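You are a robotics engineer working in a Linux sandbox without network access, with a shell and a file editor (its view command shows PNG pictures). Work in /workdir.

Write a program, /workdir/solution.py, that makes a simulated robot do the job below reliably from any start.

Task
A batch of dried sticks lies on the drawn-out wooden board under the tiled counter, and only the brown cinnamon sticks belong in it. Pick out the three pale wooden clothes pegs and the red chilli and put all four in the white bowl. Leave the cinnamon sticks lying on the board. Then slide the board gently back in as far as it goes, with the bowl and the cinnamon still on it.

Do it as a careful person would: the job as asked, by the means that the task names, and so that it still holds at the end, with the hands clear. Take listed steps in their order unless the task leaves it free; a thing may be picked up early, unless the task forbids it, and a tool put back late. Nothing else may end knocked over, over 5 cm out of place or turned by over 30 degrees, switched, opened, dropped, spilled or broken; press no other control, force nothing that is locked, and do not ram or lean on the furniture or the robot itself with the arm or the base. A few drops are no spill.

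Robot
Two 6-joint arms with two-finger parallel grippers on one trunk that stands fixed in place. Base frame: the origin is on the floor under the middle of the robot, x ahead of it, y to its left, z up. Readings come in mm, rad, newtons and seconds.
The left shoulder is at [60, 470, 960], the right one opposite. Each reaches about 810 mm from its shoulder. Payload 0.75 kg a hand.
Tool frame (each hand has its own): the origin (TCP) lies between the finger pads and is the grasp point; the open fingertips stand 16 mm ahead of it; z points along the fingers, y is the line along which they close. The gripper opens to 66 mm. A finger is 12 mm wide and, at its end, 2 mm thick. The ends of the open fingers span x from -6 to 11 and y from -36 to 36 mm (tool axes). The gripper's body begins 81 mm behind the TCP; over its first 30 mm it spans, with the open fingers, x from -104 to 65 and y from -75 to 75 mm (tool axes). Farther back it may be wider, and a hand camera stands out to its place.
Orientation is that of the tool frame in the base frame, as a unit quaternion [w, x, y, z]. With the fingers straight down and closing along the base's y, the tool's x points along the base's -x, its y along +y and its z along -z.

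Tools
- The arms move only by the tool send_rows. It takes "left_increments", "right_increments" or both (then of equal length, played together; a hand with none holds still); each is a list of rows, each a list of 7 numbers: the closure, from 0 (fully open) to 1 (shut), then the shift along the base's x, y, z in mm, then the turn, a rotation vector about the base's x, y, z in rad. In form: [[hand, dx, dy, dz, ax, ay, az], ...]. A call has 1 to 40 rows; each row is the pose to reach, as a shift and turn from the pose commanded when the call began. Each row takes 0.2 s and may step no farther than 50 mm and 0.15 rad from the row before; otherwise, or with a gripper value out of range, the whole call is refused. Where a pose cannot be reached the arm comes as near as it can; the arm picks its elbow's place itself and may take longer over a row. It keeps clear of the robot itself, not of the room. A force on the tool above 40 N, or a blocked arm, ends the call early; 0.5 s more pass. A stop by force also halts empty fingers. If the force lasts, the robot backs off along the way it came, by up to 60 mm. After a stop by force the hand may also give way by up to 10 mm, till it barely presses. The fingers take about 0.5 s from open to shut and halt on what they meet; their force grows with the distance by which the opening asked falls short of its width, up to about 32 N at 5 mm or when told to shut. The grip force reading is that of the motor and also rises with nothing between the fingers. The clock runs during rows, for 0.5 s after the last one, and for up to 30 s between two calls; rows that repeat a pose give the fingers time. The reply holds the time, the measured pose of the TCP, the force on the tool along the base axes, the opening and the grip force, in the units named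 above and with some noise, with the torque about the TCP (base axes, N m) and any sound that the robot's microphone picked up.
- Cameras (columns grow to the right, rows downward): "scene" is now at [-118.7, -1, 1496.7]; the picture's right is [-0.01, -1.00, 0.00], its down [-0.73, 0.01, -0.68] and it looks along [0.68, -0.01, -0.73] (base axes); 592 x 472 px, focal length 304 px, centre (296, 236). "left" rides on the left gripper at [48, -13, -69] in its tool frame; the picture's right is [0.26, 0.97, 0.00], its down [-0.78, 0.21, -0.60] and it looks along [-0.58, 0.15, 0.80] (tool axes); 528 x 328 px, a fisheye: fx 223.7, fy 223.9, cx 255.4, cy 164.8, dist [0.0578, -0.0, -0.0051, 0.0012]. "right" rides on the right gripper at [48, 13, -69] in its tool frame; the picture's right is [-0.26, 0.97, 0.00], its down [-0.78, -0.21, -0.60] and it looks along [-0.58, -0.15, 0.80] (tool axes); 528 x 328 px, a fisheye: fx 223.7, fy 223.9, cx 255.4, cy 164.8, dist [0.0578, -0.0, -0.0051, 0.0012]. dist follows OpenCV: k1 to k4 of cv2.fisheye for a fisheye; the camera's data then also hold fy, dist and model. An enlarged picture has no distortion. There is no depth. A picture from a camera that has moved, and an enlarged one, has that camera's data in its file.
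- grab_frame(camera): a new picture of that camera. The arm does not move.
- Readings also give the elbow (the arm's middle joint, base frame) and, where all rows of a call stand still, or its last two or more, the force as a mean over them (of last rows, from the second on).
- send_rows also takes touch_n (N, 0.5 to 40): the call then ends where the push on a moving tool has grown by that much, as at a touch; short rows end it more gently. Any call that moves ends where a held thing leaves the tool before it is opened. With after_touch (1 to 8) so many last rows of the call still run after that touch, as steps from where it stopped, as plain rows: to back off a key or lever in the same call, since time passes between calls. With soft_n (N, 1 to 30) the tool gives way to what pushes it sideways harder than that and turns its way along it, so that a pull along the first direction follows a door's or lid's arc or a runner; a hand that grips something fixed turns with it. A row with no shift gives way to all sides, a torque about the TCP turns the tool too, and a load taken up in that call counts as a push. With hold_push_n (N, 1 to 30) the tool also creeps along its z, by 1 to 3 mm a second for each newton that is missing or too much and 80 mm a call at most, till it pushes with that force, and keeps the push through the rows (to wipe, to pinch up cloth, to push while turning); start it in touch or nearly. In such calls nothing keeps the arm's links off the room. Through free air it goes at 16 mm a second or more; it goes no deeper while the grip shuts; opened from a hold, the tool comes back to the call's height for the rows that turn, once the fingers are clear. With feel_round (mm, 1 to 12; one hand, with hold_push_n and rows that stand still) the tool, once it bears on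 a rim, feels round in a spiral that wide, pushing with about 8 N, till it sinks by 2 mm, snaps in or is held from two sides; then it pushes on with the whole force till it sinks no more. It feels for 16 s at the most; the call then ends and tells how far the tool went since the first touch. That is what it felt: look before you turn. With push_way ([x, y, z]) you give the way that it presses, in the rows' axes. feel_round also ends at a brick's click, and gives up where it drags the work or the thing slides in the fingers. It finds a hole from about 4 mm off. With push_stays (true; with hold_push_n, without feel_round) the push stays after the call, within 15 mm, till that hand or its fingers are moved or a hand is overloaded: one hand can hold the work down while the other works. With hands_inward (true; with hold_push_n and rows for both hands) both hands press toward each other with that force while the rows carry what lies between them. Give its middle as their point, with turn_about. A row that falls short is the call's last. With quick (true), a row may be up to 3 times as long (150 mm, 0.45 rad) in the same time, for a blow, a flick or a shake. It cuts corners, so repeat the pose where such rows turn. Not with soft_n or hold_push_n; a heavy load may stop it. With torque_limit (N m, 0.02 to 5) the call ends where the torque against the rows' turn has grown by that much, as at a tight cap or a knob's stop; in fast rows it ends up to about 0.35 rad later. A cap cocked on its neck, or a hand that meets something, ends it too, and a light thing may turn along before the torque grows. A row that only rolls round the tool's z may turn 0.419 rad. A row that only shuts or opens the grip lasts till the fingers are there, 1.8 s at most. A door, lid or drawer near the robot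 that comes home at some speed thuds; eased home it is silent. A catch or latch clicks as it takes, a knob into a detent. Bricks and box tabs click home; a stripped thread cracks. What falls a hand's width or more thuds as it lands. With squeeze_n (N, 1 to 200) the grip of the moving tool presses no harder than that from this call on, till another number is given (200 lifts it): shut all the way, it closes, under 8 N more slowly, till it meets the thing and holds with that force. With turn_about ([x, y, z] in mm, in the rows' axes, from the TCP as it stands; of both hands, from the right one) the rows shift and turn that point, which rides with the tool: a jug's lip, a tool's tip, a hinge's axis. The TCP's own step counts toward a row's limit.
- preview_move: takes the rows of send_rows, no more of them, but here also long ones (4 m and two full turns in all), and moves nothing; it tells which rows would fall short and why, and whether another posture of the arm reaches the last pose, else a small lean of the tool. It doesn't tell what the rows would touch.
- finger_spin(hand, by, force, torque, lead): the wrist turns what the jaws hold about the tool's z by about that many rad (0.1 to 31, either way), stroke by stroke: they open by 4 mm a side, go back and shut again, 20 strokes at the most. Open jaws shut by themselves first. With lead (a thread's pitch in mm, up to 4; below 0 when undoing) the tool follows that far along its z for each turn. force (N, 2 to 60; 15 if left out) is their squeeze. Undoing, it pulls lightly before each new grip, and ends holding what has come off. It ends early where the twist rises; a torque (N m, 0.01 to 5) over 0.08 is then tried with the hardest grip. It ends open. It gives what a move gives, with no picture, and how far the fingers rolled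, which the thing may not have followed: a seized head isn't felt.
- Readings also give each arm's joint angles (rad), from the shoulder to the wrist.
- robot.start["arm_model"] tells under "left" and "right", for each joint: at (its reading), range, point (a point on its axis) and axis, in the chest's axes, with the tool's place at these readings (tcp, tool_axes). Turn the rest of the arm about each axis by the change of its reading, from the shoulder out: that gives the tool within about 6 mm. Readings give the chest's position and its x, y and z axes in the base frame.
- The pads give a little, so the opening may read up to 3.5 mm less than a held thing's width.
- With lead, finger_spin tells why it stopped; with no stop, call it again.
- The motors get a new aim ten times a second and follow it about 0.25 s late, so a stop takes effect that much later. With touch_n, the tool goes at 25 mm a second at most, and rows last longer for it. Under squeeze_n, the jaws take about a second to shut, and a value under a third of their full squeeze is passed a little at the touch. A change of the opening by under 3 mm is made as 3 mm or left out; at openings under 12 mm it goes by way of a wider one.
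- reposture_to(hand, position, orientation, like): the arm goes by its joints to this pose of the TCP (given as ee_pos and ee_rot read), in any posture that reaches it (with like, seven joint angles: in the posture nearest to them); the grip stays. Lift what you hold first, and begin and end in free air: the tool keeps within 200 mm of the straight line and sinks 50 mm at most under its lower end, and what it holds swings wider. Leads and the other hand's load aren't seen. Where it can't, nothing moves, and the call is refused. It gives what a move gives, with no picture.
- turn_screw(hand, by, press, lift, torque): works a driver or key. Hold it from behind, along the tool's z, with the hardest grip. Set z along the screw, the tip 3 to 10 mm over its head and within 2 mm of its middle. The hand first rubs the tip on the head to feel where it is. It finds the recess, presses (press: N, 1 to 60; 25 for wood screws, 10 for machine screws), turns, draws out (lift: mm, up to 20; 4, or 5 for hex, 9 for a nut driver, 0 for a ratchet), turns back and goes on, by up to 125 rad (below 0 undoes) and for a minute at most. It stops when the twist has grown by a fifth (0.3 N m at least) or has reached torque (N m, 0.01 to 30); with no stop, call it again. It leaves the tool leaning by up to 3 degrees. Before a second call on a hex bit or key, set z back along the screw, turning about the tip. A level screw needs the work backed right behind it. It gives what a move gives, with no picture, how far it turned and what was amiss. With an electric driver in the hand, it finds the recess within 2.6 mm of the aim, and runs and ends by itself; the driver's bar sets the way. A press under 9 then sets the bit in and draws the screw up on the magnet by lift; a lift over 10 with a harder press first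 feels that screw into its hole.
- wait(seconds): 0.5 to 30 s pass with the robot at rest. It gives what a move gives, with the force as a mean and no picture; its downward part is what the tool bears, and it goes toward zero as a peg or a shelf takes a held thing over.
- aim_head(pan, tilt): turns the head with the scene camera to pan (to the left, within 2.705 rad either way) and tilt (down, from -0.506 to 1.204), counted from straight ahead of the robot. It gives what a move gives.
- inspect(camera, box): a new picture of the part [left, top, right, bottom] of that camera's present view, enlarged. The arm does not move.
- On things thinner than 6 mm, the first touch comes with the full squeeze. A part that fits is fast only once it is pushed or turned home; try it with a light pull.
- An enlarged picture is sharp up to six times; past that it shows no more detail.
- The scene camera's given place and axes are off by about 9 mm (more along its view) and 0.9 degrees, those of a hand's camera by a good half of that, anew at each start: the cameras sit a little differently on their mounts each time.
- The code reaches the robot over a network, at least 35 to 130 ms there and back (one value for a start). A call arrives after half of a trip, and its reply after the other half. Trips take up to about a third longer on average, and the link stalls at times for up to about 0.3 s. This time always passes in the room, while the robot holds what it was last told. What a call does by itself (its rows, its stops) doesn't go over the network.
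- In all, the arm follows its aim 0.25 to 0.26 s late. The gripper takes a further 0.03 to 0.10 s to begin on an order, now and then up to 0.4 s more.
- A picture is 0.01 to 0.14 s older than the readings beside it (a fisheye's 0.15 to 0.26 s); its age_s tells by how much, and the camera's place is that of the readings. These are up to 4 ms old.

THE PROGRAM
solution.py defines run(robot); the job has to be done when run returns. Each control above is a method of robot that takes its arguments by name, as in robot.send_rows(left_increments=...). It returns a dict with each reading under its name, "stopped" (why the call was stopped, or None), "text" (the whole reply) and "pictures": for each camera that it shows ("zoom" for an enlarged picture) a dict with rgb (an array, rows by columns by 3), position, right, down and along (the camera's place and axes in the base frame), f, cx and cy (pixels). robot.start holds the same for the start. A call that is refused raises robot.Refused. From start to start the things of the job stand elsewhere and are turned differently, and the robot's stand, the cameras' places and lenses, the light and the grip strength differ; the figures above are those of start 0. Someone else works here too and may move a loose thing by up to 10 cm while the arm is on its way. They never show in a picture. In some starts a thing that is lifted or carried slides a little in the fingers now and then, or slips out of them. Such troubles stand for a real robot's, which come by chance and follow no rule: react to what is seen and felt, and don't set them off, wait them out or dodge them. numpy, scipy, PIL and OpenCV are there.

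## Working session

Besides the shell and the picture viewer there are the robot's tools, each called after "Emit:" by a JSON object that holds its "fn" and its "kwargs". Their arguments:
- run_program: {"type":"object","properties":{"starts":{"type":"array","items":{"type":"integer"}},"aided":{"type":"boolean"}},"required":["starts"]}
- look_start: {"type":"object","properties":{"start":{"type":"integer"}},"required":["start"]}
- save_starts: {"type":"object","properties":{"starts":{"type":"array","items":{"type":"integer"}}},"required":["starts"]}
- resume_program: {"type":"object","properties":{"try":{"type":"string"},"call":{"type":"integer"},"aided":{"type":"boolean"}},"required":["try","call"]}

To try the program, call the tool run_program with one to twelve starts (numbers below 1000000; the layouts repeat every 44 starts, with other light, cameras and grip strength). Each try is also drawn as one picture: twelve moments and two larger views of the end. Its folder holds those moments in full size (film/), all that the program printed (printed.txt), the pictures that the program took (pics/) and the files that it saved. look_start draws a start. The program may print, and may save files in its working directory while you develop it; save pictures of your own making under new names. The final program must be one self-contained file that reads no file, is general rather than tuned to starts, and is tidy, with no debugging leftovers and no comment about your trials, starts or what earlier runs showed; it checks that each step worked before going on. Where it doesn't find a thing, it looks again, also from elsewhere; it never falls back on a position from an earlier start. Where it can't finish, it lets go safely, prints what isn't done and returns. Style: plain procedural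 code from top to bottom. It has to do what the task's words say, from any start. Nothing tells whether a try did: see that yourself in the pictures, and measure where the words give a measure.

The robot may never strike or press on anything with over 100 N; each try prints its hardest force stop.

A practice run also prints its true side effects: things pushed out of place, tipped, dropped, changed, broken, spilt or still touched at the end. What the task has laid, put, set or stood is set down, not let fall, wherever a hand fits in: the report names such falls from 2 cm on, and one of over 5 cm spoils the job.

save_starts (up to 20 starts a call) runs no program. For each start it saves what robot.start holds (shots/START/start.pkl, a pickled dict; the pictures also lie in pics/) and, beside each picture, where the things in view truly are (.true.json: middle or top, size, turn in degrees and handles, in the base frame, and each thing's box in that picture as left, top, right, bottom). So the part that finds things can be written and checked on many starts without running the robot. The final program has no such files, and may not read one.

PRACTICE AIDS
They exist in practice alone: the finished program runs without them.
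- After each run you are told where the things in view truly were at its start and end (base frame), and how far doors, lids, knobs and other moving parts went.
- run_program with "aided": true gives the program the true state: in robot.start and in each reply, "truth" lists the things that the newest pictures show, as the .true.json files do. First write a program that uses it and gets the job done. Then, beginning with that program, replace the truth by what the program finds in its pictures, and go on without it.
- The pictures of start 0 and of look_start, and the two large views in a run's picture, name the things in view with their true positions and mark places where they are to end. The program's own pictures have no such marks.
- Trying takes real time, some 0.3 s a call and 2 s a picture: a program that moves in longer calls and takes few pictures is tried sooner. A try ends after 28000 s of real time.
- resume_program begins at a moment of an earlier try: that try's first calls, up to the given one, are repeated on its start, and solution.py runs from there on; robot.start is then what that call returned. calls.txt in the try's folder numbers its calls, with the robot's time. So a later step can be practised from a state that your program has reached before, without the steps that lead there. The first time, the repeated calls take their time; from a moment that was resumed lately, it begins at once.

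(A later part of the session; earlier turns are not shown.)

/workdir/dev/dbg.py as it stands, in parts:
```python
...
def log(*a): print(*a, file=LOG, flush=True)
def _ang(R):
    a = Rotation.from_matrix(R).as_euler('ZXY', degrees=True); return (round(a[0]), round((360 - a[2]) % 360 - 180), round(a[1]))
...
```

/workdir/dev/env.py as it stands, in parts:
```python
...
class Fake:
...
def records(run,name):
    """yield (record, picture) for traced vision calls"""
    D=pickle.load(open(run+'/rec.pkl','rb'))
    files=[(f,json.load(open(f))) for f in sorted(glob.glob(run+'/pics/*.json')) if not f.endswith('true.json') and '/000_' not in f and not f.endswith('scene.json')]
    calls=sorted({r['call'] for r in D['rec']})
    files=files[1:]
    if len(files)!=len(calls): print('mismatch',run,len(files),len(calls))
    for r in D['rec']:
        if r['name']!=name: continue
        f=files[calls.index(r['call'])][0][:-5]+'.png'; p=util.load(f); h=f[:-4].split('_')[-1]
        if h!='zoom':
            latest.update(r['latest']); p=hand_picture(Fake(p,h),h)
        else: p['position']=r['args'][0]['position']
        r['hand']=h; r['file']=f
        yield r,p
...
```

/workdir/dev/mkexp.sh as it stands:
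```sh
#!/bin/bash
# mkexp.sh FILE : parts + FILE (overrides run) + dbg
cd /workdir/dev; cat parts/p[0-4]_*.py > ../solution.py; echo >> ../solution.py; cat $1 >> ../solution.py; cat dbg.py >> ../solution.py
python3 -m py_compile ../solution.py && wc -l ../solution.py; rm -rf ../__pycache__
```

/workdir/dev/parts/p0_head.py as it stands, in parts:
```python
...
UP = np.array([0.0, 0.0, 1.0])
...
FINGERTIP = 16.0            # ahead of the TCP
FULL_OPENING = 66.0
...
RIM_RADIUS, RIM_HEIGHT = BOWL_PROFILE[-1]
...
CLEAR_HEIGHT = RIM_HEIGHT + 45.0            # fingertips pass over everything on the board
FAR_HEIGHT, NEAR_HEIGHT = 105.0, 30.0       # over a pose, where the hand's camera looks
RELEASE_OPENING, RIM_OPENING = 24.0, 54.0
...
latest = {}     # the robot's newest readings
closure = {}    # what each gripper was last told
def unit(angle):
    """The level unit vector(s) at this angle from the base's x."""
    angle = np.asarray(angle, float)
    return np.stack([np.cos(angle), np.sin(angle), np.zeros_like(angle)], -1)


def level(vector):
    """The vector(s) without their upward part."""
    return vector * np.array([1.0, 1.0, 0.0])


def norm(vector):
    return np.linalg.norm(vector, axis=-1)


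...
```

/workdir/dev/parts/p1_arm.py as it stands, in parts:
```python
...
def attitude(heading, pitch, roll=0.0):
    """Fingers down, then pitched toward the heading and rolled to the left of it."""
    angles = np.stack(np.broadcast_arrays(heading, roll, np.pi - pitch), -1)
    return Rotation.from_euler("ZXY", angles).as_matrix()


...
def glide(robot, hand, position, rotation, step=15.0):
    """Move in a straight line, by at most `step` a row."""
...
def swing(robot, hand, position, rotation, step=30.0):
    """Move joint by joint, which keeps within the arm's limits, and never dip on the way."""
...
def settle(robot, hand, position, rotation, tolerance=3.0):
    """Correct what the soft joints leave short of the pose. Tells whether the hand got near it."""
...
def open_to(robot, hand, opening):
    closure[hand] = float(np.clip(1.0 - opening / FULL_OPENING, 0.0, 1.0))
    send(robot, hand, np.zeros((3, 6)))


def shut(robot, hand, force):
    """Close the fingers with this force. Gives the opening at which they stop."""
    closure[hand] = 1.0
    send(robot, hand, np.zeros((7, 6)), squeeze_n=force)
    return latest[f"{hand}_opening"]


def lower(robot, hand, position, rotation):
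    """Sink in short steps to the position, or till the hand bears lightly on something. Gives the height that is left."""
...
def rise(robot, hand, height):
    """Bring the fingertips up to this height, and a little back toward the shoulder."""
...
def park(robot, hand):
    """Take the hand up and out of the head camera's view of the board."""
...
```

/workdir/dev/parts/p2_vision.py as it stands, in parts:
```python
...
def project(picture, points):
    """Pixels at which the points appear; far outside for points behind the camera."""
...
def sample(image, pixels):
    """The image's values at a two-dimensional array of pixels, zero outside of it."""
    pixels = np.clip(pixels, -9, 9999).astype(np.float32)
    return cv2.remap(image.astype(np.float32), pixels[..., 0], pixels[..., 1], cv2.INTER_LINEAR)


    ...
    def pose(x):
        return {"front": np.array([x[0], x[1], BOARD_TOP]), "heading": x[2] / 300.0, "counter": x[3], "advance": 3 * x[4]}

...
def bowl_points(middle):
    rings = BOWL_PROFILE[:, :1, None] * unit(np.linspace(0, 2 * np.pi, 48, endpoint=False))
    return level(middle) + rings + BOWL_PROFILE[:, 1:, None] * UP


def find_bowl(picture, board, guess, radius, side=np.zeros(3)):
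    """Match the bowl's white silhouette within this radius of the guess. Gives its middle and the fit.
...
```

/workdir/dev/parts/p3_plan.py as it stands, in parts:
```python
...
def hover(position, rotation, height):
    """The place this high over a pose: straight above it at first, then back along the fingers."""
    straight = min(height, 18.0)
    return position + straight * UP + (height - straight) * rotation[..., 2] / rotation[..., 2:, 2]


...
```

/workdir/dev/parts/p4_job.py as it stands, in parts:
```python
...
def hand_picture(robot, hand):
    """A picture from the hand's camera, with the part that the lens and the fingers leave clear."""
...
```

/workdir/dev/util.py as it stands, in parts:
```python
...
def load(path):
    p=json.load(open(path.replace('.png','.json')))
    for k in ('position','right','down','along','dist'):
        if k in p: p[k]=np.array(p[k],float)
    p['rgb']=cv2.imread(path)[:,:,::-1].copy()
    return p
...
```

```bash
cd /workdir/dev; grep -n "survey" ../runs/015_start9/log.txt | sed -n 4p | cut -c1-400; cat > e2.py <<'EOF'

def run(robot):
    latest.update(robot.start); closure.update(left=0.0, right=0.0)
    world = {"front": np.array([458.,-126,800]), "heading": np.pi/4, "counter": 462., "bowl": np.array([660.,120,861]), "things": []}
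    hand='left'
    def look(tag):
        hand_picture(robot, hand)
        b=[t for t in latest['truth'] if 'bowl' in t['name']][0]; p,R=pose(hand)
        print(tag, robot.n, 'tcp', p.round(), _ang(R), 'op', latest['left_opening'], 'bowl', np.round(b['centre']), b.get('yaw'), 'T', b.get('tilt'), 'Fz', latest['left_wrist_force'][2])
    for around,pitch,roll,deep in ((180,0,10,0),(180,0,0,0),(180,0,10,10),(180,0,18,10),(180,14,10,5),(215,28,10,5),(225,40,10,5)):
        rotation, side = attitude(np.radians(around + 90), np.radians(pitch), np.radians(roll)), unit(np.radians(around))
        bowl=world['bowl']; position = level(bowl) + (RIM_RADIUS + 0.0) * side + (RIM_HEIGHT - 1.0 - deep) * UP
        closure[hand] = 1.0 - RIM_OPENING / FULL_OPENING
        swing(robot, hand, hover(position, rotation, 80.0), rotation)
        for height in (40.0, NEAR_HEIGHT):
            seen, fit = find_bowl(hand_picture(robot, hand), world, bowl, 130.0, side)
            position, bowl = position + level(seen - bowl), seen
            settle(robot, hand, hover(position, rotation, height), rotation, tolerance=height / 6)
        world['bowl']=bowl
        lower(robot, hand, position, rotation)
        print(around,pitch,roll,deep); look(' open')
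        shut(robot, hand, 25.0); look(' shut')
        open_to(robot, hand, RIM_OPENING); look(' open')
        rise(robot, hand, CLEAR_HEIGHT)
EOF
./mkexp.sh e2.py
```

```text
179:< survey {front=[ 448.6 -113.9  800. ] heading=0.78 counter=465.47 slid=0.00 in_bowl=[chilli, peg] offset=[-12.6  23.5   0. ] bowl=[665.1 112.1 861. ] bowl_place=[320.7   2.6] things=[{kind=peg at=[613.4 263.1 806. ] yaw=-0.79 fit=0.65}, {kind=peg at=[708.2 -81.5 806. ] yaw=1.32 fit=0.55}, {kind=cinnamon at=[787.9  11.5 806. ] yaw=-0.78 fit=0.76}, {kind=cinnamon at=[828.7  41.8 806. ] yaw=-0.7
1196 ../solution.py
```

Emit:
{"fn": "resume_program", "kwargs": {"try": "015_start9", "call": 108, "aided": true}}

```text
start 9: the program ran to its end; ended at 344 s after 204 calls; force stops 0; side effects: bowl was pushed out of place; dried chilli was let fall 3 cm into its place; dolly peg was let fall 2 cm into its place; picture: runs/017_start9/film.png
truly, at the start (base frame, mm): dried chilli middle [461.0, 152.0, 806.0], turned -100.0 degrees; soup bowl middle [682.0, 102.0, 830.0], turned -45.0 degrees; dolly peg middle [583.0, 215.0, 805.0], turned -45.0 degrees; dolly peg middle [618.0, 250.0, 805.0], turned -45.0 degrees; dolly peg middle [718.0, -93.0, 805.0], turned 80.0 degrees; pull-out board middle [728.0, 144.0, 786.0], slid to 200.0 (shut 0.0, open 200.0)
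truly, at the end (base frame, mm): soup bowl middle [624.0, 149.0, 830.0], turned 13.0 degrees; dolly peg middle [623.0, 153.0, 822.0], turned 38.0 degrees; dolly peg middle [627.0, 135.0, 823.0], turned 33.0 degrees; dolly peg middle [718.0, -93.0, 805.0], turned 80.0 degrees; pull-out board middle [728.0, 144.0, 786.0], slid to 199.9 (shut 0.0, open 200.0); cinnamon stick middle [795.0, 3.0, 804.0], turned -45.0 degrees; cinnamon stick middle [830.0, 38.0, 804.0], turned -45.0 degrees
truly, parts that move: pull-out board slides from 0 (shut) to 200 (open) mm: 200 at the start, 199.8 to 200 on the way, 199.9 at the end
180 0 10 0
 open 42 tcp [592. 140. 886.] (-90, 1, 11) op 54.1 bowl [671.  98. 830.] -52.0 T 0 Fz -1.2
 shut 44 tcp [591. 140. 883.] (-90, 1, 10) op 0.0 bowl [671.  98. 830.] -52.0 T 0 Fz -1.4
 open 46 tcp [591. 141. 879.] (-90, 0, 10) op 53.4 bowl [671.  98. 830.] -52.0 T 0 Fz -2.7
180 0 0 0
 open 94 tcp [561. 149. 886.] (-90, 0, 1) op 53.4 bowl [671.  98. 830.] -52.0 T 0 Fz -1.6
 shut 96 tcp [560. 147. 888.] (-90, 0, 1) op 0.0 bowl [671.  98. 830.] -52.0 T 0 Fz -2.6
 open 98 tcp [562. 146. 903.] (-90, 1, 2) op 53.8 bowl [671.  98. 830.] -52.0 T 0 Fz -1.6
180 0 10 10
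 open 120 tcp [580. 128. 847.] (-90, 0, 10) op 53.8 bowl [678.  94. 830.] -52.0 T 0 Fz 4.0
 shut 122 tcp [581. 128. 844.] (-90, 0, 10) op 0.0 bowl [678.  94. 830.] -52.0 T 0 Fz 1.2
 open 124 tcp [580. 128. 844.] (-90, 0, 10) op 53.8 bowl [679.  94. 830.] -52.0 T 0 Fz 2.1
180 0 18 10
 open 141 tcp [595. 123. 840.] (-91, -1, 17) op 54.1 bowl [675.  93. 833.] -55.0 T 4 Fz 0.3
 shut 143 tcp [598. 122. 846.] (-91, 0, 18) op 6.4 bowl [661. 106. 832.] -42.0 T 3 Fz 2.7
 open 145 tcp [597. 122. 845.] (-90, 0, 18) op 53.8 bowl [662. 105. 830.] -42.0 T 0 Fz 2.6
180 14 10 5
 open 159 tcp [585. 129. 853.] (-90, 14, 10) op 53.8 bowl [662. 105. 830.] -42.0 T 0 Fz 1.2
 shut 161 tcp [587. 126. 855.] (-91, 14, 10) op 4.2 bowl [650. 129. 832.] -18.0 T 2 Fz 3.3
 open 163 tcp [585. 128. 853.] (-90, 14, 10) op 54.1 bowl [651. 129. 830.] -18.0 T 0 Fz 4.1
215 28 10 5
 open 180 tcp [566. 124. 855.] (-55, 28, 10) op 54.1 bowl [647. 128. 833.] -20.0 T 4 Fz 3.2
 shut 182 tcp [569. 127. 856.] (-56, 28, 11) op 4.2 bowl [622. 150. 833.] 13.0 T 5 Fz 4.8
 open 184 tcp [567. 127. 854.] (-55, 28, 9) op 54.4 bowl [624. 149. 830.] 13.0 T 0 Fz 3.6
225 40 10 5
 open 199 tcp [525. 156. 853.] (-45, 40, 10) op 54.4 bowl [624. 149. 830.] 13.0 T 0 Fz 5.7
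 shut 201 tcp [524. 155. 852.] (-45, 39, 10) op 0.0 bowl [624. 149. 830.] 13.0 T 0 Fz 4.1
 open 203 tcp [524. 156. 852.] (-45, 40, 10) op 53.8 bowl [624. 149. 830.] 13.0 T 0 Fz 4.9
calls 204 clock 343.9 real 376
```

```bash
cd /workdir/dev; grep "find_bowl" ../runs/017_start9/log.txt | cut -c1-80; ls ../runs/017_start9/pics/*left.png | tr '\n' ' '; cat mm.py
```

```text
< find_bowl [[640.9 144.8 861. ], 0.38]
< find_bowl [[743.4 103.6 861. ], 0.24]
< find_bowl [[640.3 145.6 861. ], 0.46]
< find_bowl [[673.3 113.7 861. ], 0.61]
< find_bowl [[672.5 111.2 861. ], 0.65]
< find_bowl [[654.6 128.3 861. ], 0.64]
< find_bowl [[727.9 103.4 861. ], 0.34]
< find_bowl [[672.4 120.7 861. ], 0.66]
< find_bowl [[659.8 123.2 861. ], 0.71]
< find_bowl [[660.1 128.5 861. ], 0.60]
< find_bowl [[627.3 163.5 861. ], 0.39]
< find_bowl [[627.8 166.  861. ], 0.56]
< find_bowl [[583.5 195.3 861. ], 0.29]
< find_bowl [[577.8 206.7 861. ], 0.46]
../runs/017_start9/pics/134_left.png ../runs/017_start9/pics/136_left.png ../runs/017_start9/pics/177_left.png ../runs/017_start9/pics/179_left.png ../runs/017_start9/pics/181_left.png ../runs/017_start9/pics/186_left.png ../runs/017_start9/pics/193_left.png ../runs/017_start9/pics/232_left.png ../runs/017_start9/pics/235_left.png ../runs/017_start9/pics/237_left.png ../runs/017_start9/pics/240_left.png ../runs/017_start9/pics/247_left.png ../runs/017_start9/pics/260_left.png ../runs/017_start9/pics/262_left.png ../runs/017_start9/pics/265_left.png ../runs/017_start9/pics/268_left.png ../runs/017_start9/pics/275_left.png ../runs/017_start9/pics/283_left.png ../runs/017_start9/pics/285_left.png ../runs/017_start9/pics/287_left.png ../runs/017_start9/pics/290_left.png ../runs/017_start9/pics/292_left.png ../runs/017_start9/pics/302_left.png ../runs/017_start9/pics/304_left.png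 ../runs/017_start9/pics/306_left.png ../runs/017_start9/pics/309_left.png ../runs/017_start9/pics/312_left.png ../runs/017_start9/pics/324_left.png ../runs/017_start9/pics/326_left.png ../runs/017_start9/pics/329_left.png ../runs/017_start9/pics/332_left.png ../runs/017_start9/pics/336_left.png ../runs/017_start9/pics/344_left.png ../runs/017_start9/pics/347_left.png ../runs/017_start9/pics/349_left.png import sys; sys.path.insert(0,'/workdir/dev')
from util import *
montage(sys.argv[4:],'/workdir/dev/a.png',int(sys.argv[1]),int(sys.argv[2]) or None,float(sys.argv[3]))
```

```bash
cd /workdir/runs/017_start9/pics; python3 ../../../dev/mm.py 3 528 1.0 134_left.png 136_left.png 186_left.png 302_left.png 306_left.png 309_left.png 324_left.png 329_left.png 332_left.png
```

```text
(no output)
```

View /workdir/dev/a.png

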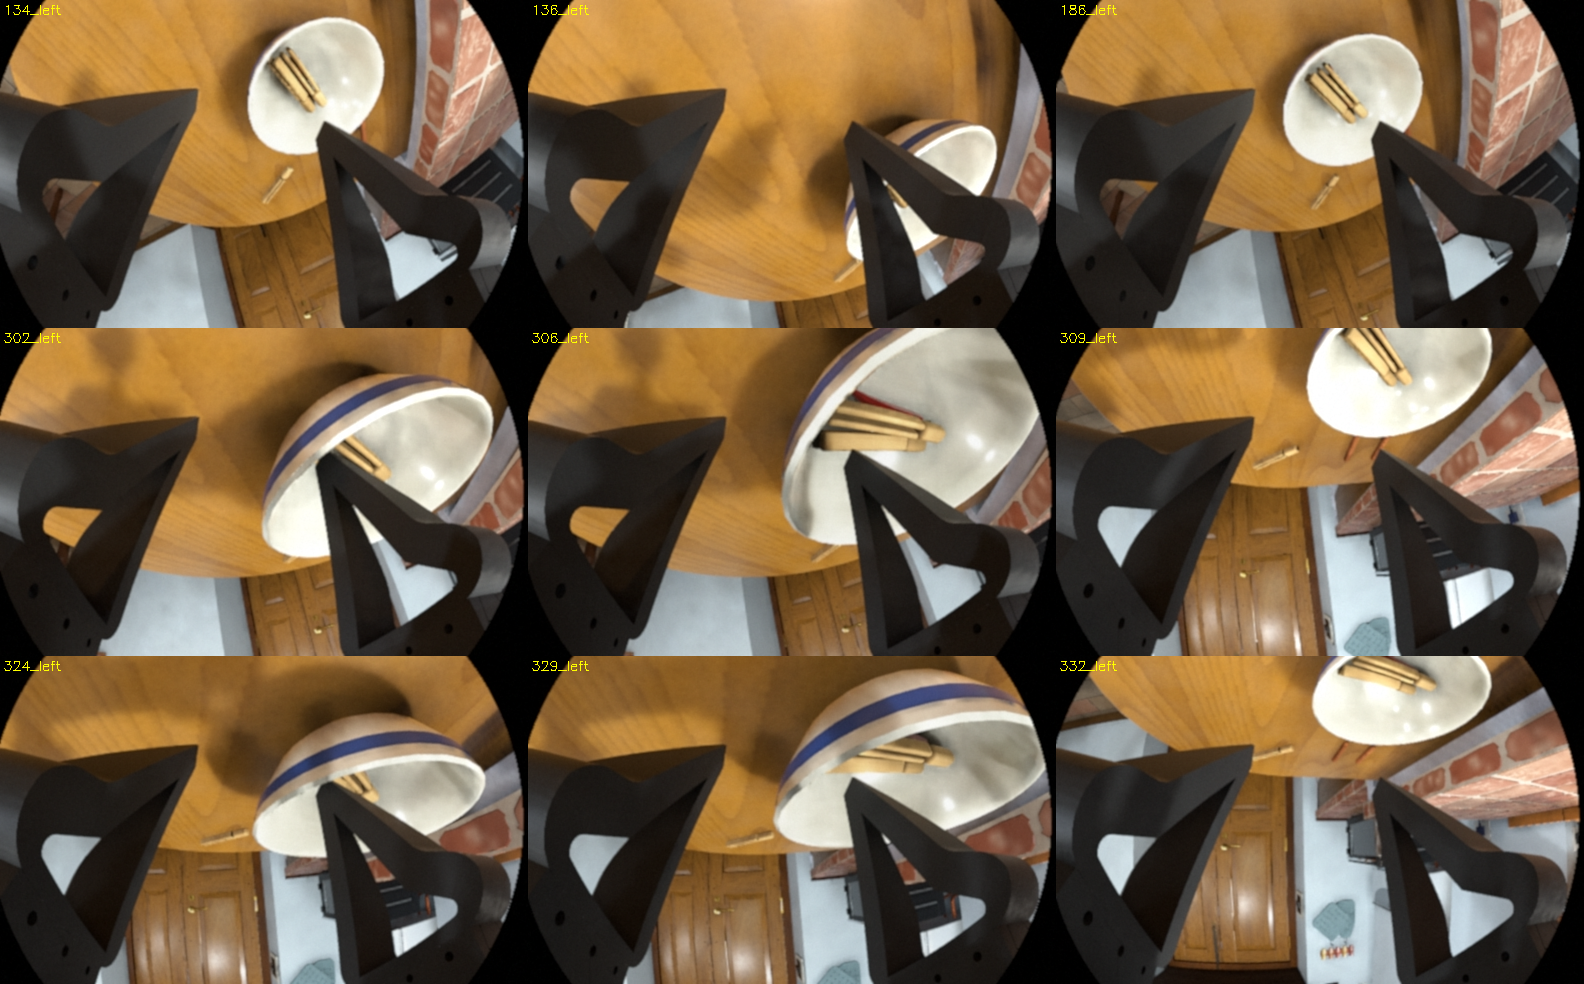

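```bash
cd /workdir/dev; cat > tb2.py <<'EOF'
from env import *
run=sys.argv[1]; D=pickle.load(open(run+'/rec.pkl','rb'))
ims=[]
for n,est,true in (('285',(659.8,123.2),(662,105)),('287',(659.8,123.2),(662,105)),('290',(660.1,128.5),(662,105)),('292',(660.1,128.5),(662,105)),('302',(660.1,128.5),(662,105)),('304',(660.1,128.5),(662,105))):
    p=util.load(f'{run}/pics/{n}_left.png'); im=cv2.resize(p['rgb'],None,fx=1.3,fy=1.3)
    for c,col in ((est,(0,255,0)),(true,(255,0,255))):
        q=project(p,bowl_points(np.array([*c,0.]))[-1])*1.3
        cv2.polylines(im,[q.astype(np.int32)],True,col,1)
    cv2.putText(im,f"{n} {p['position'].round()}",(5,15),0,.5,(255,255,0)); ims.append(im)
cv2.imwrite('m0.png',np.vstack([np.hstack(ims[i:i+2]) for i in range(0,len(ims),2)])[...,::-1])
EOF
python3 tb2.py ../runs/017_start9; grep -n "grab_frame\|find_bowl" ../runs/017_start9/log.txt | cut -c1-70 | sed -n 29,45p
```

```text
205:   #148 grab_frame {'camera': 'left'}
206:< find_bowl [[659.8 123.2 861. ], 0.71]
211:   #150 grab_frame {'camera': 'left'}
212:< find_bowl [[660.1 128.5 861. ], 0.60]
226:   #159 grab_frame {'camera': 'left'}
230:   #161 grab_frame {'camera': 'left'}
233:   #163 grab_frame {'camera': 'left'}
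237:   #166 grab_frame {'camera': 'left'}
238:< find_bowl [[627.3 163.5 861. ], 0.39]
243:   #168 grab_frame {'camera': 'left'}
244:< find_bowl [[627.8 166.  861. ], 0.56]
261:   #180 grab_frame {'camera': 'left'}
265:   #182 grab_frame {'camera': 'left'}
268:   #184 grab_frame {'camera': 'left'}
272:   #187 grab_frame {'camera': 'left'}
273:< find_bowl [[583.5 195.3 861. ], 0.29]
280:   #191 grab_frame {'camera': 'left'}
```

View /workdir/dev/m0.png

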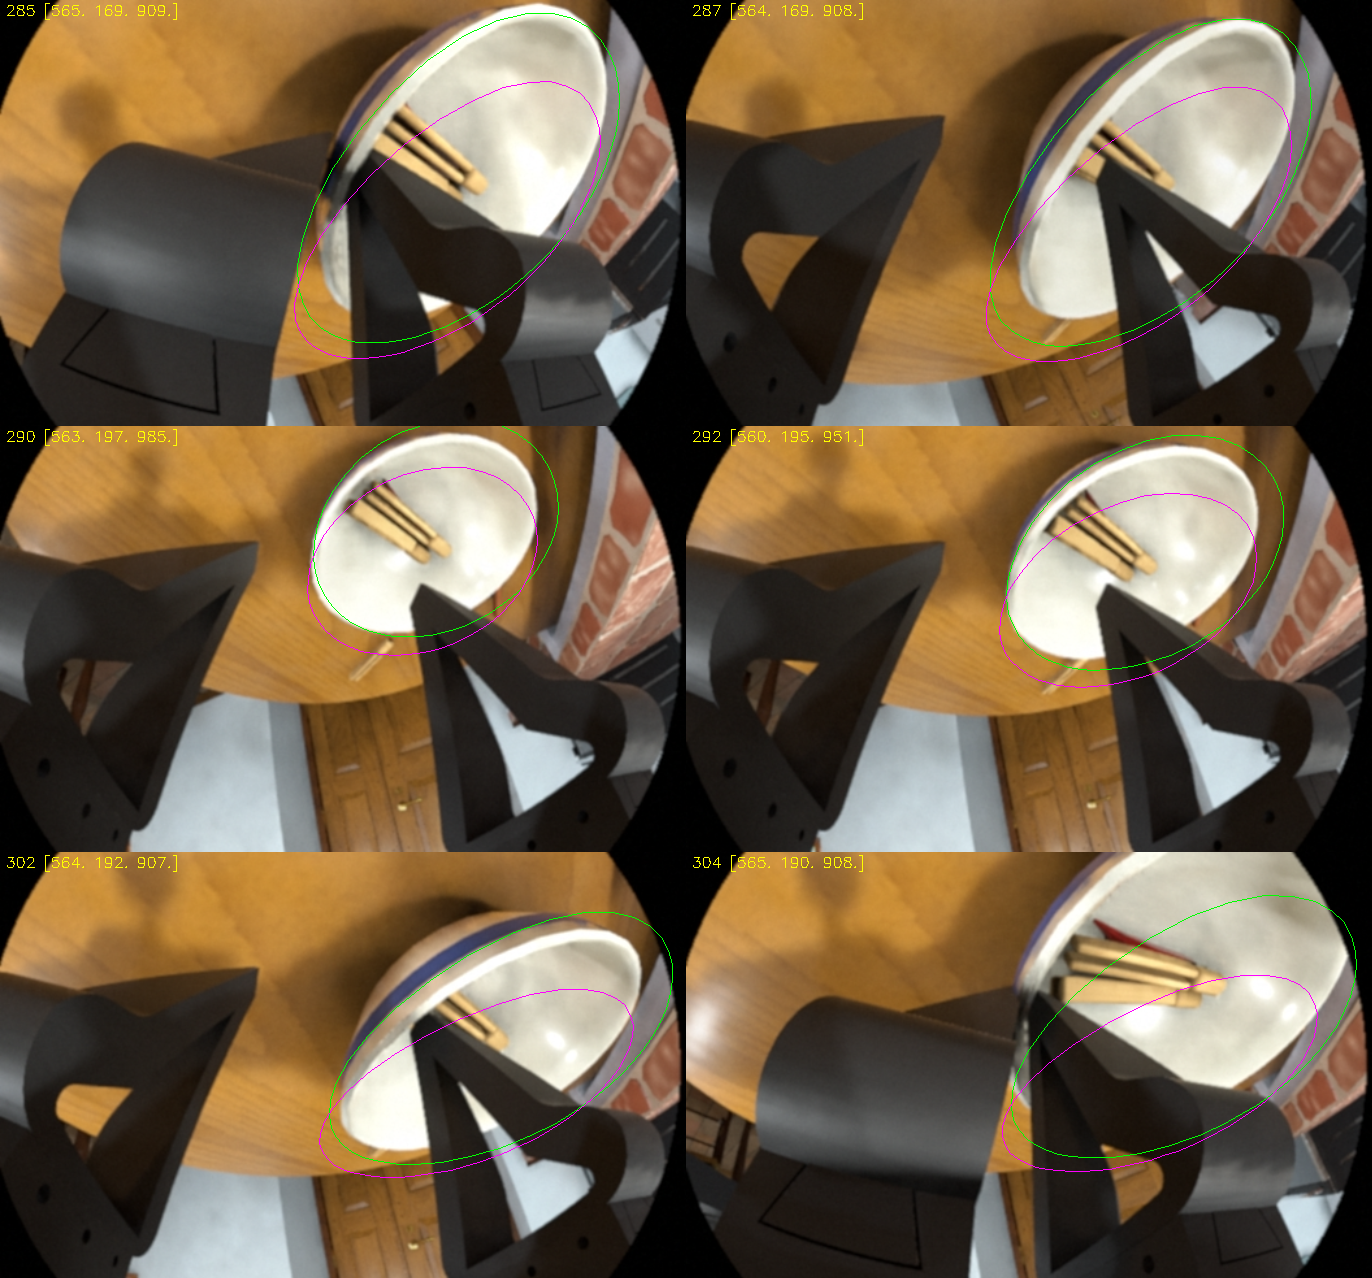

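```bash
cd /workdir/dev; python3 - <<'EOF'
from env import *
import collections
c=collections.Counter()
for f in glob.glob('/workdir/shots/*/pics/*scene.true.json'):
    for t in json.load(open(f))['things']:
        if 'bowl' in t['name']: c[(tuple(t.get('size',())),t['centre'][2])]+=1; ex=t
print(c); print(ex)
EOF
cat ../runs/017_start9/pics/290_left.json | head -c 900
```

```text
Counter({((150.0, 143.0, 61.0), 830.0): 44})
{'name': 'soup bowl', 'centre': [559.0, 47.0, 830.0], 'size': [150.0, 143.0, 61.0], 'yaw': -143.0, 'tilt': 0, 'foot_top_z': [800.0, 861.0], 'box': [343, 213, 387, 248]}
{"position": [562.6, 196.8, 985.0], "right": [0.9602, 0.2639, 0.0917], "down": [0.0911, -0.6059, 0.7903], "along": [0.2641, -0.7504, -0.6059], "f": 223.7, "cx": 255.4, "cy": 164.8, "fy": 223.9, "dist": [0.0578, -0.0, -0.0051, 0.0012], "model": "fisheye", "age_s": 0.186}
```

```bash
cd /workdir/dev; cat > rim.py <<'EOF'
def whiteness(picture):
    colour = np.log(cv2.GaussianBlur(picture["rgb"].astype(np.float32), (0, 0), 0.8) + 4.0)
    blue = colour[..., 2] - colour[..., 0]
    return blue, colour[...,1]

def ring(x, grow_by=0.0):
    around = unit(np.linspace(0, 2 * np.pi, 120, endpoint=False))
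    pts = (73.5 + grow_by) * around
    return x[:3] + pts + np.outer(around[:, :2] @ x[3:5], UP) if len(x) > 3 else x[:3] + pts

def fit_rim(picture, guess, free=3):
    blue, green = whiteness(picture)
    clear = picture["clear"]
    inner = project(picture, ring(guess, -25.0))[None]
    china = np.percentile(sample(blue, inner)[sample(clear, inner) > 0.99], 60); bright = np.percentile(sample(green, inner)[sample(clear, inner) > 0.99], 60)
    white = np.clip((blue - china + 0.55) / 0.3, 0, 1) * np.clip((green - bright + 0.9) / 0.4, 0, 1)
    def contrast(x, width):
        px = project(picture, np.array([ring(x, g * width) for g in (-1, -0.4, 0.4, 1)]))
        v = sample(white, px); ok = sample(clear, px).min(0) > 0.99
        return ((v[:2].mean(0) - v[2:].mean(0)) * ok).mean()
    x = np.r_[guess, 0, 0][:free]
    for width in (12.0, 6.0, 3.0):
        x = minimize(lambda x: -contrast(x, width), x, method="Nelder-Mead", options={"initial_simplex": np.vstack([x, x + 0.6 * width * np.eye(free)]), "xatol": 0.2, "fatol": 1e-4}).x
    return x, contrast(x, 3.0), white
EOF
cat > tb3.py <<'EOF'
from env import *
exec(open('rim.py').read())
run='../runs/017_start9'; ims=[]
D=pickle.load(open(run+'/rec.pkl','rb'))
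for n,est,true in (('287',(659.8,123.2),(662,105)),('290',(660.1,128.5),(662,105)),('292',(660.1,128.5),(662,105)),('302',(660.1,128.5),(662,105)),('309',(627,163),(651,129)),('312',(627,163),(651,129))):
    p=util.load(f'{run}/pics/{n}_left.png')
    A=np.array([p['right'],p['down'],p['along']]).T; B=np.array([[0.26,0.97,0],[-0.78,0.21,-0.60],[-0.58,0.15,0.80]]).T
    R=Rotation.from_matrix(A@np.linalg.inv(B)); tcp=p['position']-R.apply([48,-13,-69]); q=R.as_quat()
    latest.update(left_ee_pos=tcp,left_ee_rot=[q[3],*q[:3]],left_opening=54.)
    p=hand_picture(Fake(p,'left'),'left')
    im=cv2.resize(p['rgb'],None,fx=1.3,fy=1.3)
    for free,col in ((3,(0,255,0)),(5,(255,0,255))):
        x,f,white=fit_rim(p,np.array([*est,861.]),free); print(n,'tcp',tcp,x,round(f,2),true)
        cv2.polylines(im,[(project(p,ring(x))*1.3).astype(np.int32)],True,col,1)
    cv2.putText(im,f"{n} {p['position'].round()}",(5,15),0,.5,(255,255,0)); ims.append(im)
cv2.imwrite('m0.png',np.vstack([np.hstack(ims[i:i+2]) for i in range(0,len(ims),2)])[...,::-1])
EOF
python3 tb3.py
```

```text
287 tcp [597.3 121.6 845.6] [666.5 132.  857.4] 0.27 (662, 105)
287 tcp [597.3 121.6 845.6] [668.8 127.7 857.5   5.7   1.4] 0.39 (662, 105)
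290 tcp [585.3 133.9 932.4] [659.4 118.3 851.1] 0.55 (662, 105)
290 tcp [585.3 133.9 932.4] [658.9 120.1 852.3  -5.4   0.8] 0.82 (662, 105)
292 tcp [583.6 131.8 899.4] [665.7 122.1 841.2] 0.5 (662, 105)
292 tcp [583.6 131.8 899.4] [660.2 122.8 849.1  -5.3   0.2] 0.76 (662, 105)
302 tcp [585.7 129.  854. ] [664.4 125.1 854.1] 0.34 (662, 105)
302 tcp [585.7 129.  854. ] [664.7 126.1 860.    6.7  -0.5] 0.35 (662, 105)
309 tcp [575.4 108.1 939.4] [637.9 151.8 844.5] 0.5 (651, 129)
309 tcp [575.4 108.1 939.4] [631.6 158.  872.4 -10.3  16.5] 0.34 (651, 129)
312 tcp [553.3 127.9 897.9] [629.6 162.1 863.8] 0.2 (651, 129)
312 tcp [553.3 127.9 897.9] [641.6 153.6 853.8   4.8   7.4] 0.42 (651, 129)
```

View /workdir/dev/m0.png

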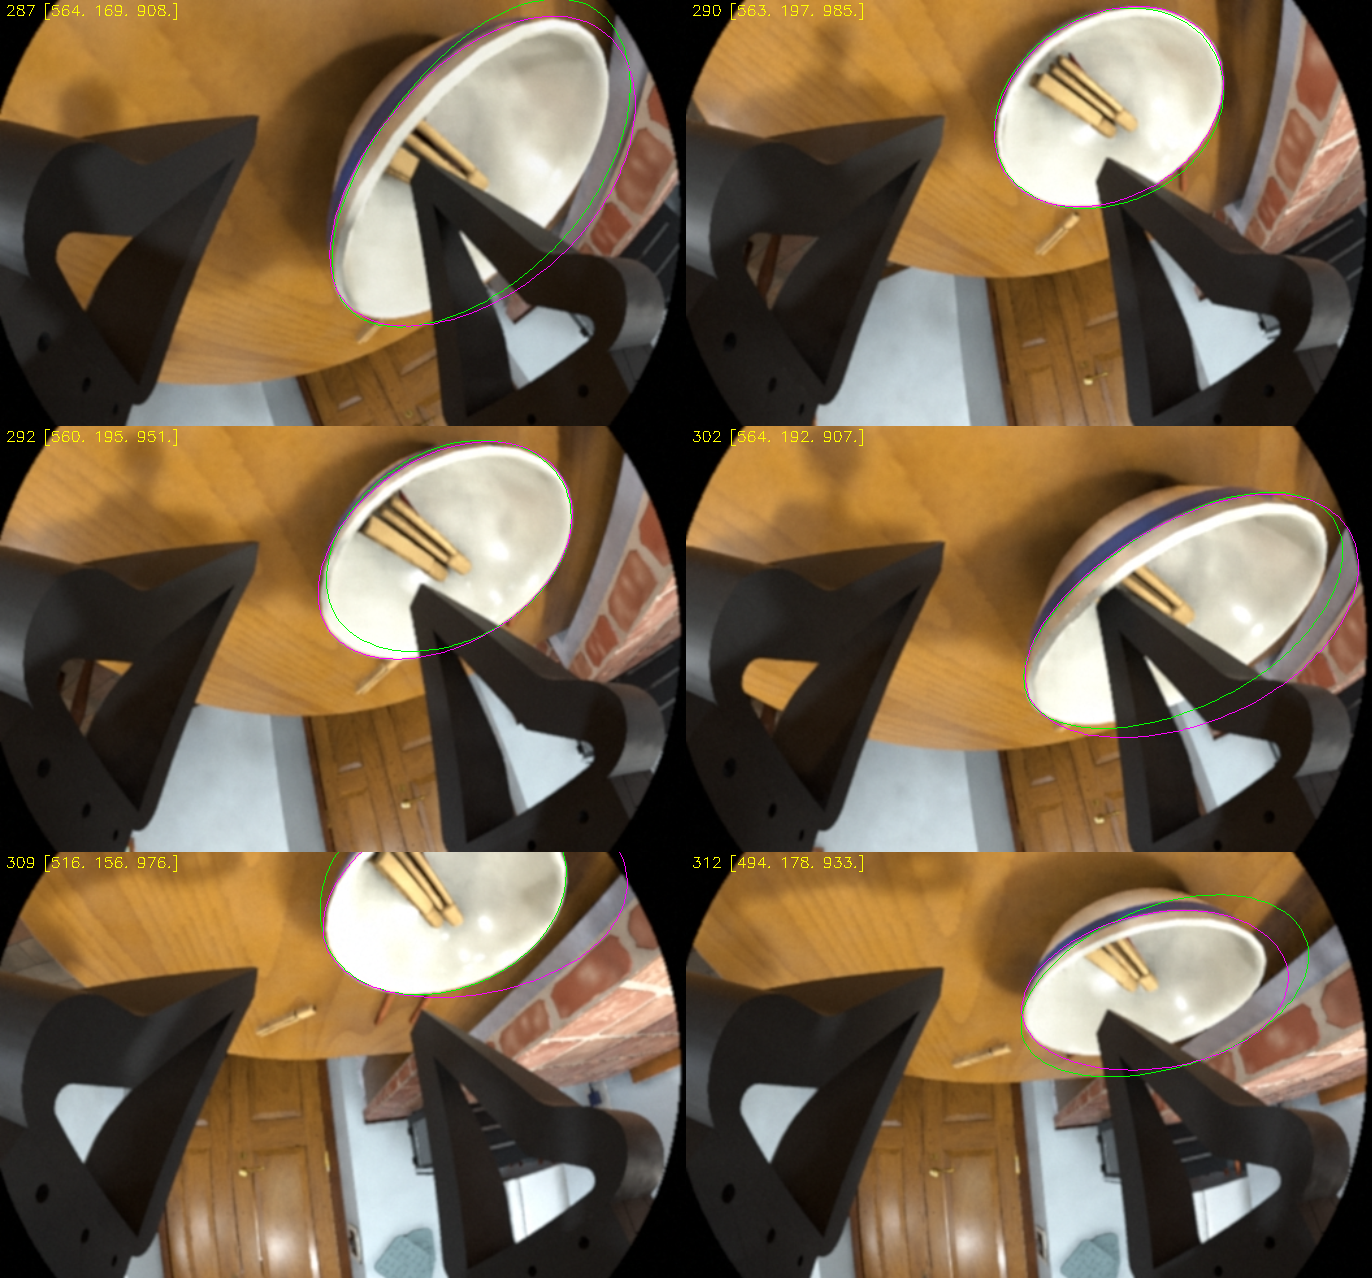

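```bash
cd /workdir/dev; cat rim.py > e3.py; cat >> e3.py <<'EOF'

def run(robot):
    latest.update(robot.start); closure.update(left=0.0, right=0.0)
    world = {"front": np.array([458.,-126,800]), "heading": np.pi/4, "counter": 462., "bowl": np.array([660.,115,861]), "things": []}
    def look(tag):
        hand_picture(robot, hand)
        b=[t for t in latest['truth'] if 'bowl' in t['name']][0]; p,R=pose(hand)
        print(tag, 'tcp', p.round(), 'op', latest[hand+'_opening'], 'bowl', np.round(b['centre']), b.get('yaw'), 'T', b.get('tilt'))
    for hand,way,pitch,roll,deep,cage,length in (('left',1,30,10,22,40,80),('left',1,35,15,22,16,70),('right',-1,0,10,22,40,70),('right',-1,0,15,22,14,60)):
        around=225
        rotation, side = attitude(np.radians(around + 90*way), np.radians(pitch), np.radians(way*roll)), unit(np.radians(around))
        bowl=world['bowl']; position = level(bowl) + 66.0 * side + (RIM_HEIGHT - deep) * UP - FINGERTIP*rotation[:,2]
        closure[hand] = 1.0 - 40 / FULL_OPENING
        swing(robot, hand, hover(position, rotation, 80.0), rotation)
        for height in (50.0, 36.0):
            pic=hand_picture(robot, hand)
            seen, fit = find_bowl(pic, world, bowl, 130.0)
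            x,f,_=fit_rim(pic,seen,5); print(' seen',seen,round(fit,2),x,round(f,2))
            if f>0.5 and norm(x[3:])<9: seen=x[:3]+0.5*(x[3:]@side[:2])*UP
            else: seen=level(seen)+bowl[2]*UP
            position, bowl = position + seen - bowl, seen
            settle(robot, hand, hover(position, rotation, height), rotation, tolerance=height / 7)
        lower(robot, hand, position, rotation)
        print(hand,pitch,roll,deep,cage); look(' open')
        if cage<40: open_to(robot, hand, cage); look(' cage')
        start=pose(hand)[0]; shift=(length+cage/2-4)*side
        for share in np.linspace(0.0, 1.0, int(norm(shift) / 22.0) + 2)[1:]:
            glide(robot, hand, start + share * shift, rotation, step=7.0); look(' drag')
        open_to(robot, hand, 40); glide(robot, hand, pose(hand)[0]-(14 if cage==40 else 0)*side, rotation); look(' open')
        rise(robot, hand, CLEAR_HEIGHT); world['bowl']=level(bowl)+length*side+861*UP
        if cage<40: park(robot,hand)
EOF
./mkexp.sh e3.py
```

```text
1227 ../solution.py
```

Emit:
{"fn": "resume_program", "kwargs": {"try": "015_start9", "call": 108, "aided": true}}

```text
start 9: the program ran to its end; ended at 270 s after 112 calls; force stops 0; side effects: bowl was pushed out of place; dried chilli was let fall 3 cm into its place; dolly peg was let fall 2 cm into its place; picture: runs/018_start9/film.png
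truly, at the start (base frame, mm): dried chilli middle [461.0, 152.0, 806.0], turned -100.0 degrees; soup bowl middle [682.0, 102.0, 830.0], turned -45.0 degrees; dolly peg middle [583.0, 215.0, 805.0], turned -45.0 degrees; dolly peg middle [618.0, 250.0, 805.0], turned -45.0 degrees; dolly peg middle [718.0, -93.0, 805.0], turned 80.0 degrees; pull-out board middle [728.0, 144.0, 786.0], slid to 200.0 (shut 0.0, open 200.0)
truly, at the end (base frame, mm): dried chilli middle [432.0, -64.0, 810.0], turned 8.0 degrees; soup bowl middle [430.0, -69.0, 830.0], turned -12.0 degrees; dolly peg middle [429.0, -66.0, 822.0], turned 13.0 degrees; dolly peg middle [424.0, -82.0, 821.0], turned 11.0 degrees; dolly peg middle [718.0, -93.0, 805.0], turned 80.0 degrees; pull-out board middle [728.0, 144.0, 786.0], slid to 199.9 (shut 0.0, open 200.0)
truly, parts that move: pull-out board slides from 0 (shut) to 200 (open) mm: 200 at the start, 199.9 to 200 on the way, 199.9 at the end
 seen [655.9 119.4 861. ] 0.25 [655.1 126.3 859.8   3.6  12.1] 0.37
 seen [662.1 119.6 861. ] 0.28 [668.9 120.2 850.9   8.5   5.4] 0.42
left 30 10 22 40
 open tcp [608.  77. 852.] op 40.3 bowl [671.  98. 830.] -52.0 T 0
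 drag tcp [600.  68. 851.] op 40.3 bowl [661. 103. 832.] -40.0 T 3
 drag tcp [581.  51. 845.] op 40.3 bowl [643.  91. 838.] -38.0 T 14
 drag tcp [566.  36. 845.] op 40.3 bowl [626.  81. 839.] -34.0 T 16
 drag tcp [553.  23. 844.] op 40.3 bowl [612.  69. 841.] -33.0 T 20
 drag tcp [539.  10. 845.] op 40.3 bowl [597.  57. 841.] -31.0 T 19
 open tcp [547.  16. 849.] op 40.3 bowl [599.  63. 835.] -26.0 T 7
 seen [558.  100.1 861. ] 0.33 [598.8  92.1 844.6  -4.2   4.9] 0.68
 seen [598.5  90.  861. ] 0.23 [601.3  89.3 859.6  13.4  -4.1] 0.33
left 35 15 22 16
 open tcp [542.  49. 831.] op 40.3 bowl [592.  57. 837.] -33.0 T 10
 cage tcp [542.  48. 831.] op 16.0 bowl [583.  57. 838.] -27.0 T 13
 drag tcp [532.  38. 831.] op 16.0 bowl [572.  47. 839.] -27.0 T 15
 drag tcp [516.  22. 831.] op 16.0 bowl [556.  30. 840.] -28.0 T 17
 drag tcp [504.   9. 831.] op 16.3 bowl [542.  18. 840.] -27.0 T 18
 drag tcp [490.  -5. 831.] op 16.3 bowl [526.   6. 840.] -23.0 T 18
 open tcp [489.  -6. 830.] op 40.3 bowl [529.  21. 834.] -10.0 T 5
 seen [523.8  18.  861. ] 0.52 [525.5  17.5 858.1  -1.5   1.2] 0.72
 seen [522.6  16.5 861. ] 0.45 [526.7  16.  857.   -1.2   1.6] 0.7
right 0 10 22 40
 open tcp [477. -33. 851.] op 40.0 bowl [526.  17. 830.] -17.0 T 0
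 drag tcp [463. -48. 835.] op 40.3 bowl [513.   6. 835.] -16.0 T 8
 drag tcp [447. -65. 847.] op 40.0 bowl [501.  -5. 830.] -16.0 T 0
 drag tcp [433. -78. 854.] op 40.3 bowl [491. -15. 830.] -17.0 T 0
 drag tcp [417. -94. 855.] op 40.3 bowl [476. -29. 833.] -17.0 T 4
 open tcp [426. -84. 869.] op 40.0 bowl [477. -29. 830.] -18.0 T 0
 seen [475.3 -30.2 861. ] 0.57 [477.7 -29.9 858.5  -2.    1.7] 0.75
 seen [474.4 -30.3 861. ] 0.44 [478.3 -30.  856.8  -1.3   2. ] 0.7
right 0 15 22 14
 open tcp [430. -80. 848.] op 40.0 bowl [477. -29. 830.] -18.0 T 0
 cage tcp [430. -80. 847.] op 14.1 bowl [477. -29. 830.] -18.0 T 0
 drag tcp [415. -94. 839.] op 14.7 bowl [458. -42. 839.] -16.0 T 15
#103 stopped in row 5 (right hand): the held thing left the tool; the commanded pose is now the
 drag tcp [ 399. -110.  842.] op 13.8 bowl [441. -57. 836.] -15.0 T 10
 drag tcp [ 386. -125.  839.] op 13.8 bowl [426. -72. 833.] -12.0 T 8
 open tcp [ 385. -125.  838.] op 39.7 bowl [430. -69. 830.] -12.0 T 0
calls 112 clock 269.8 real 331
```

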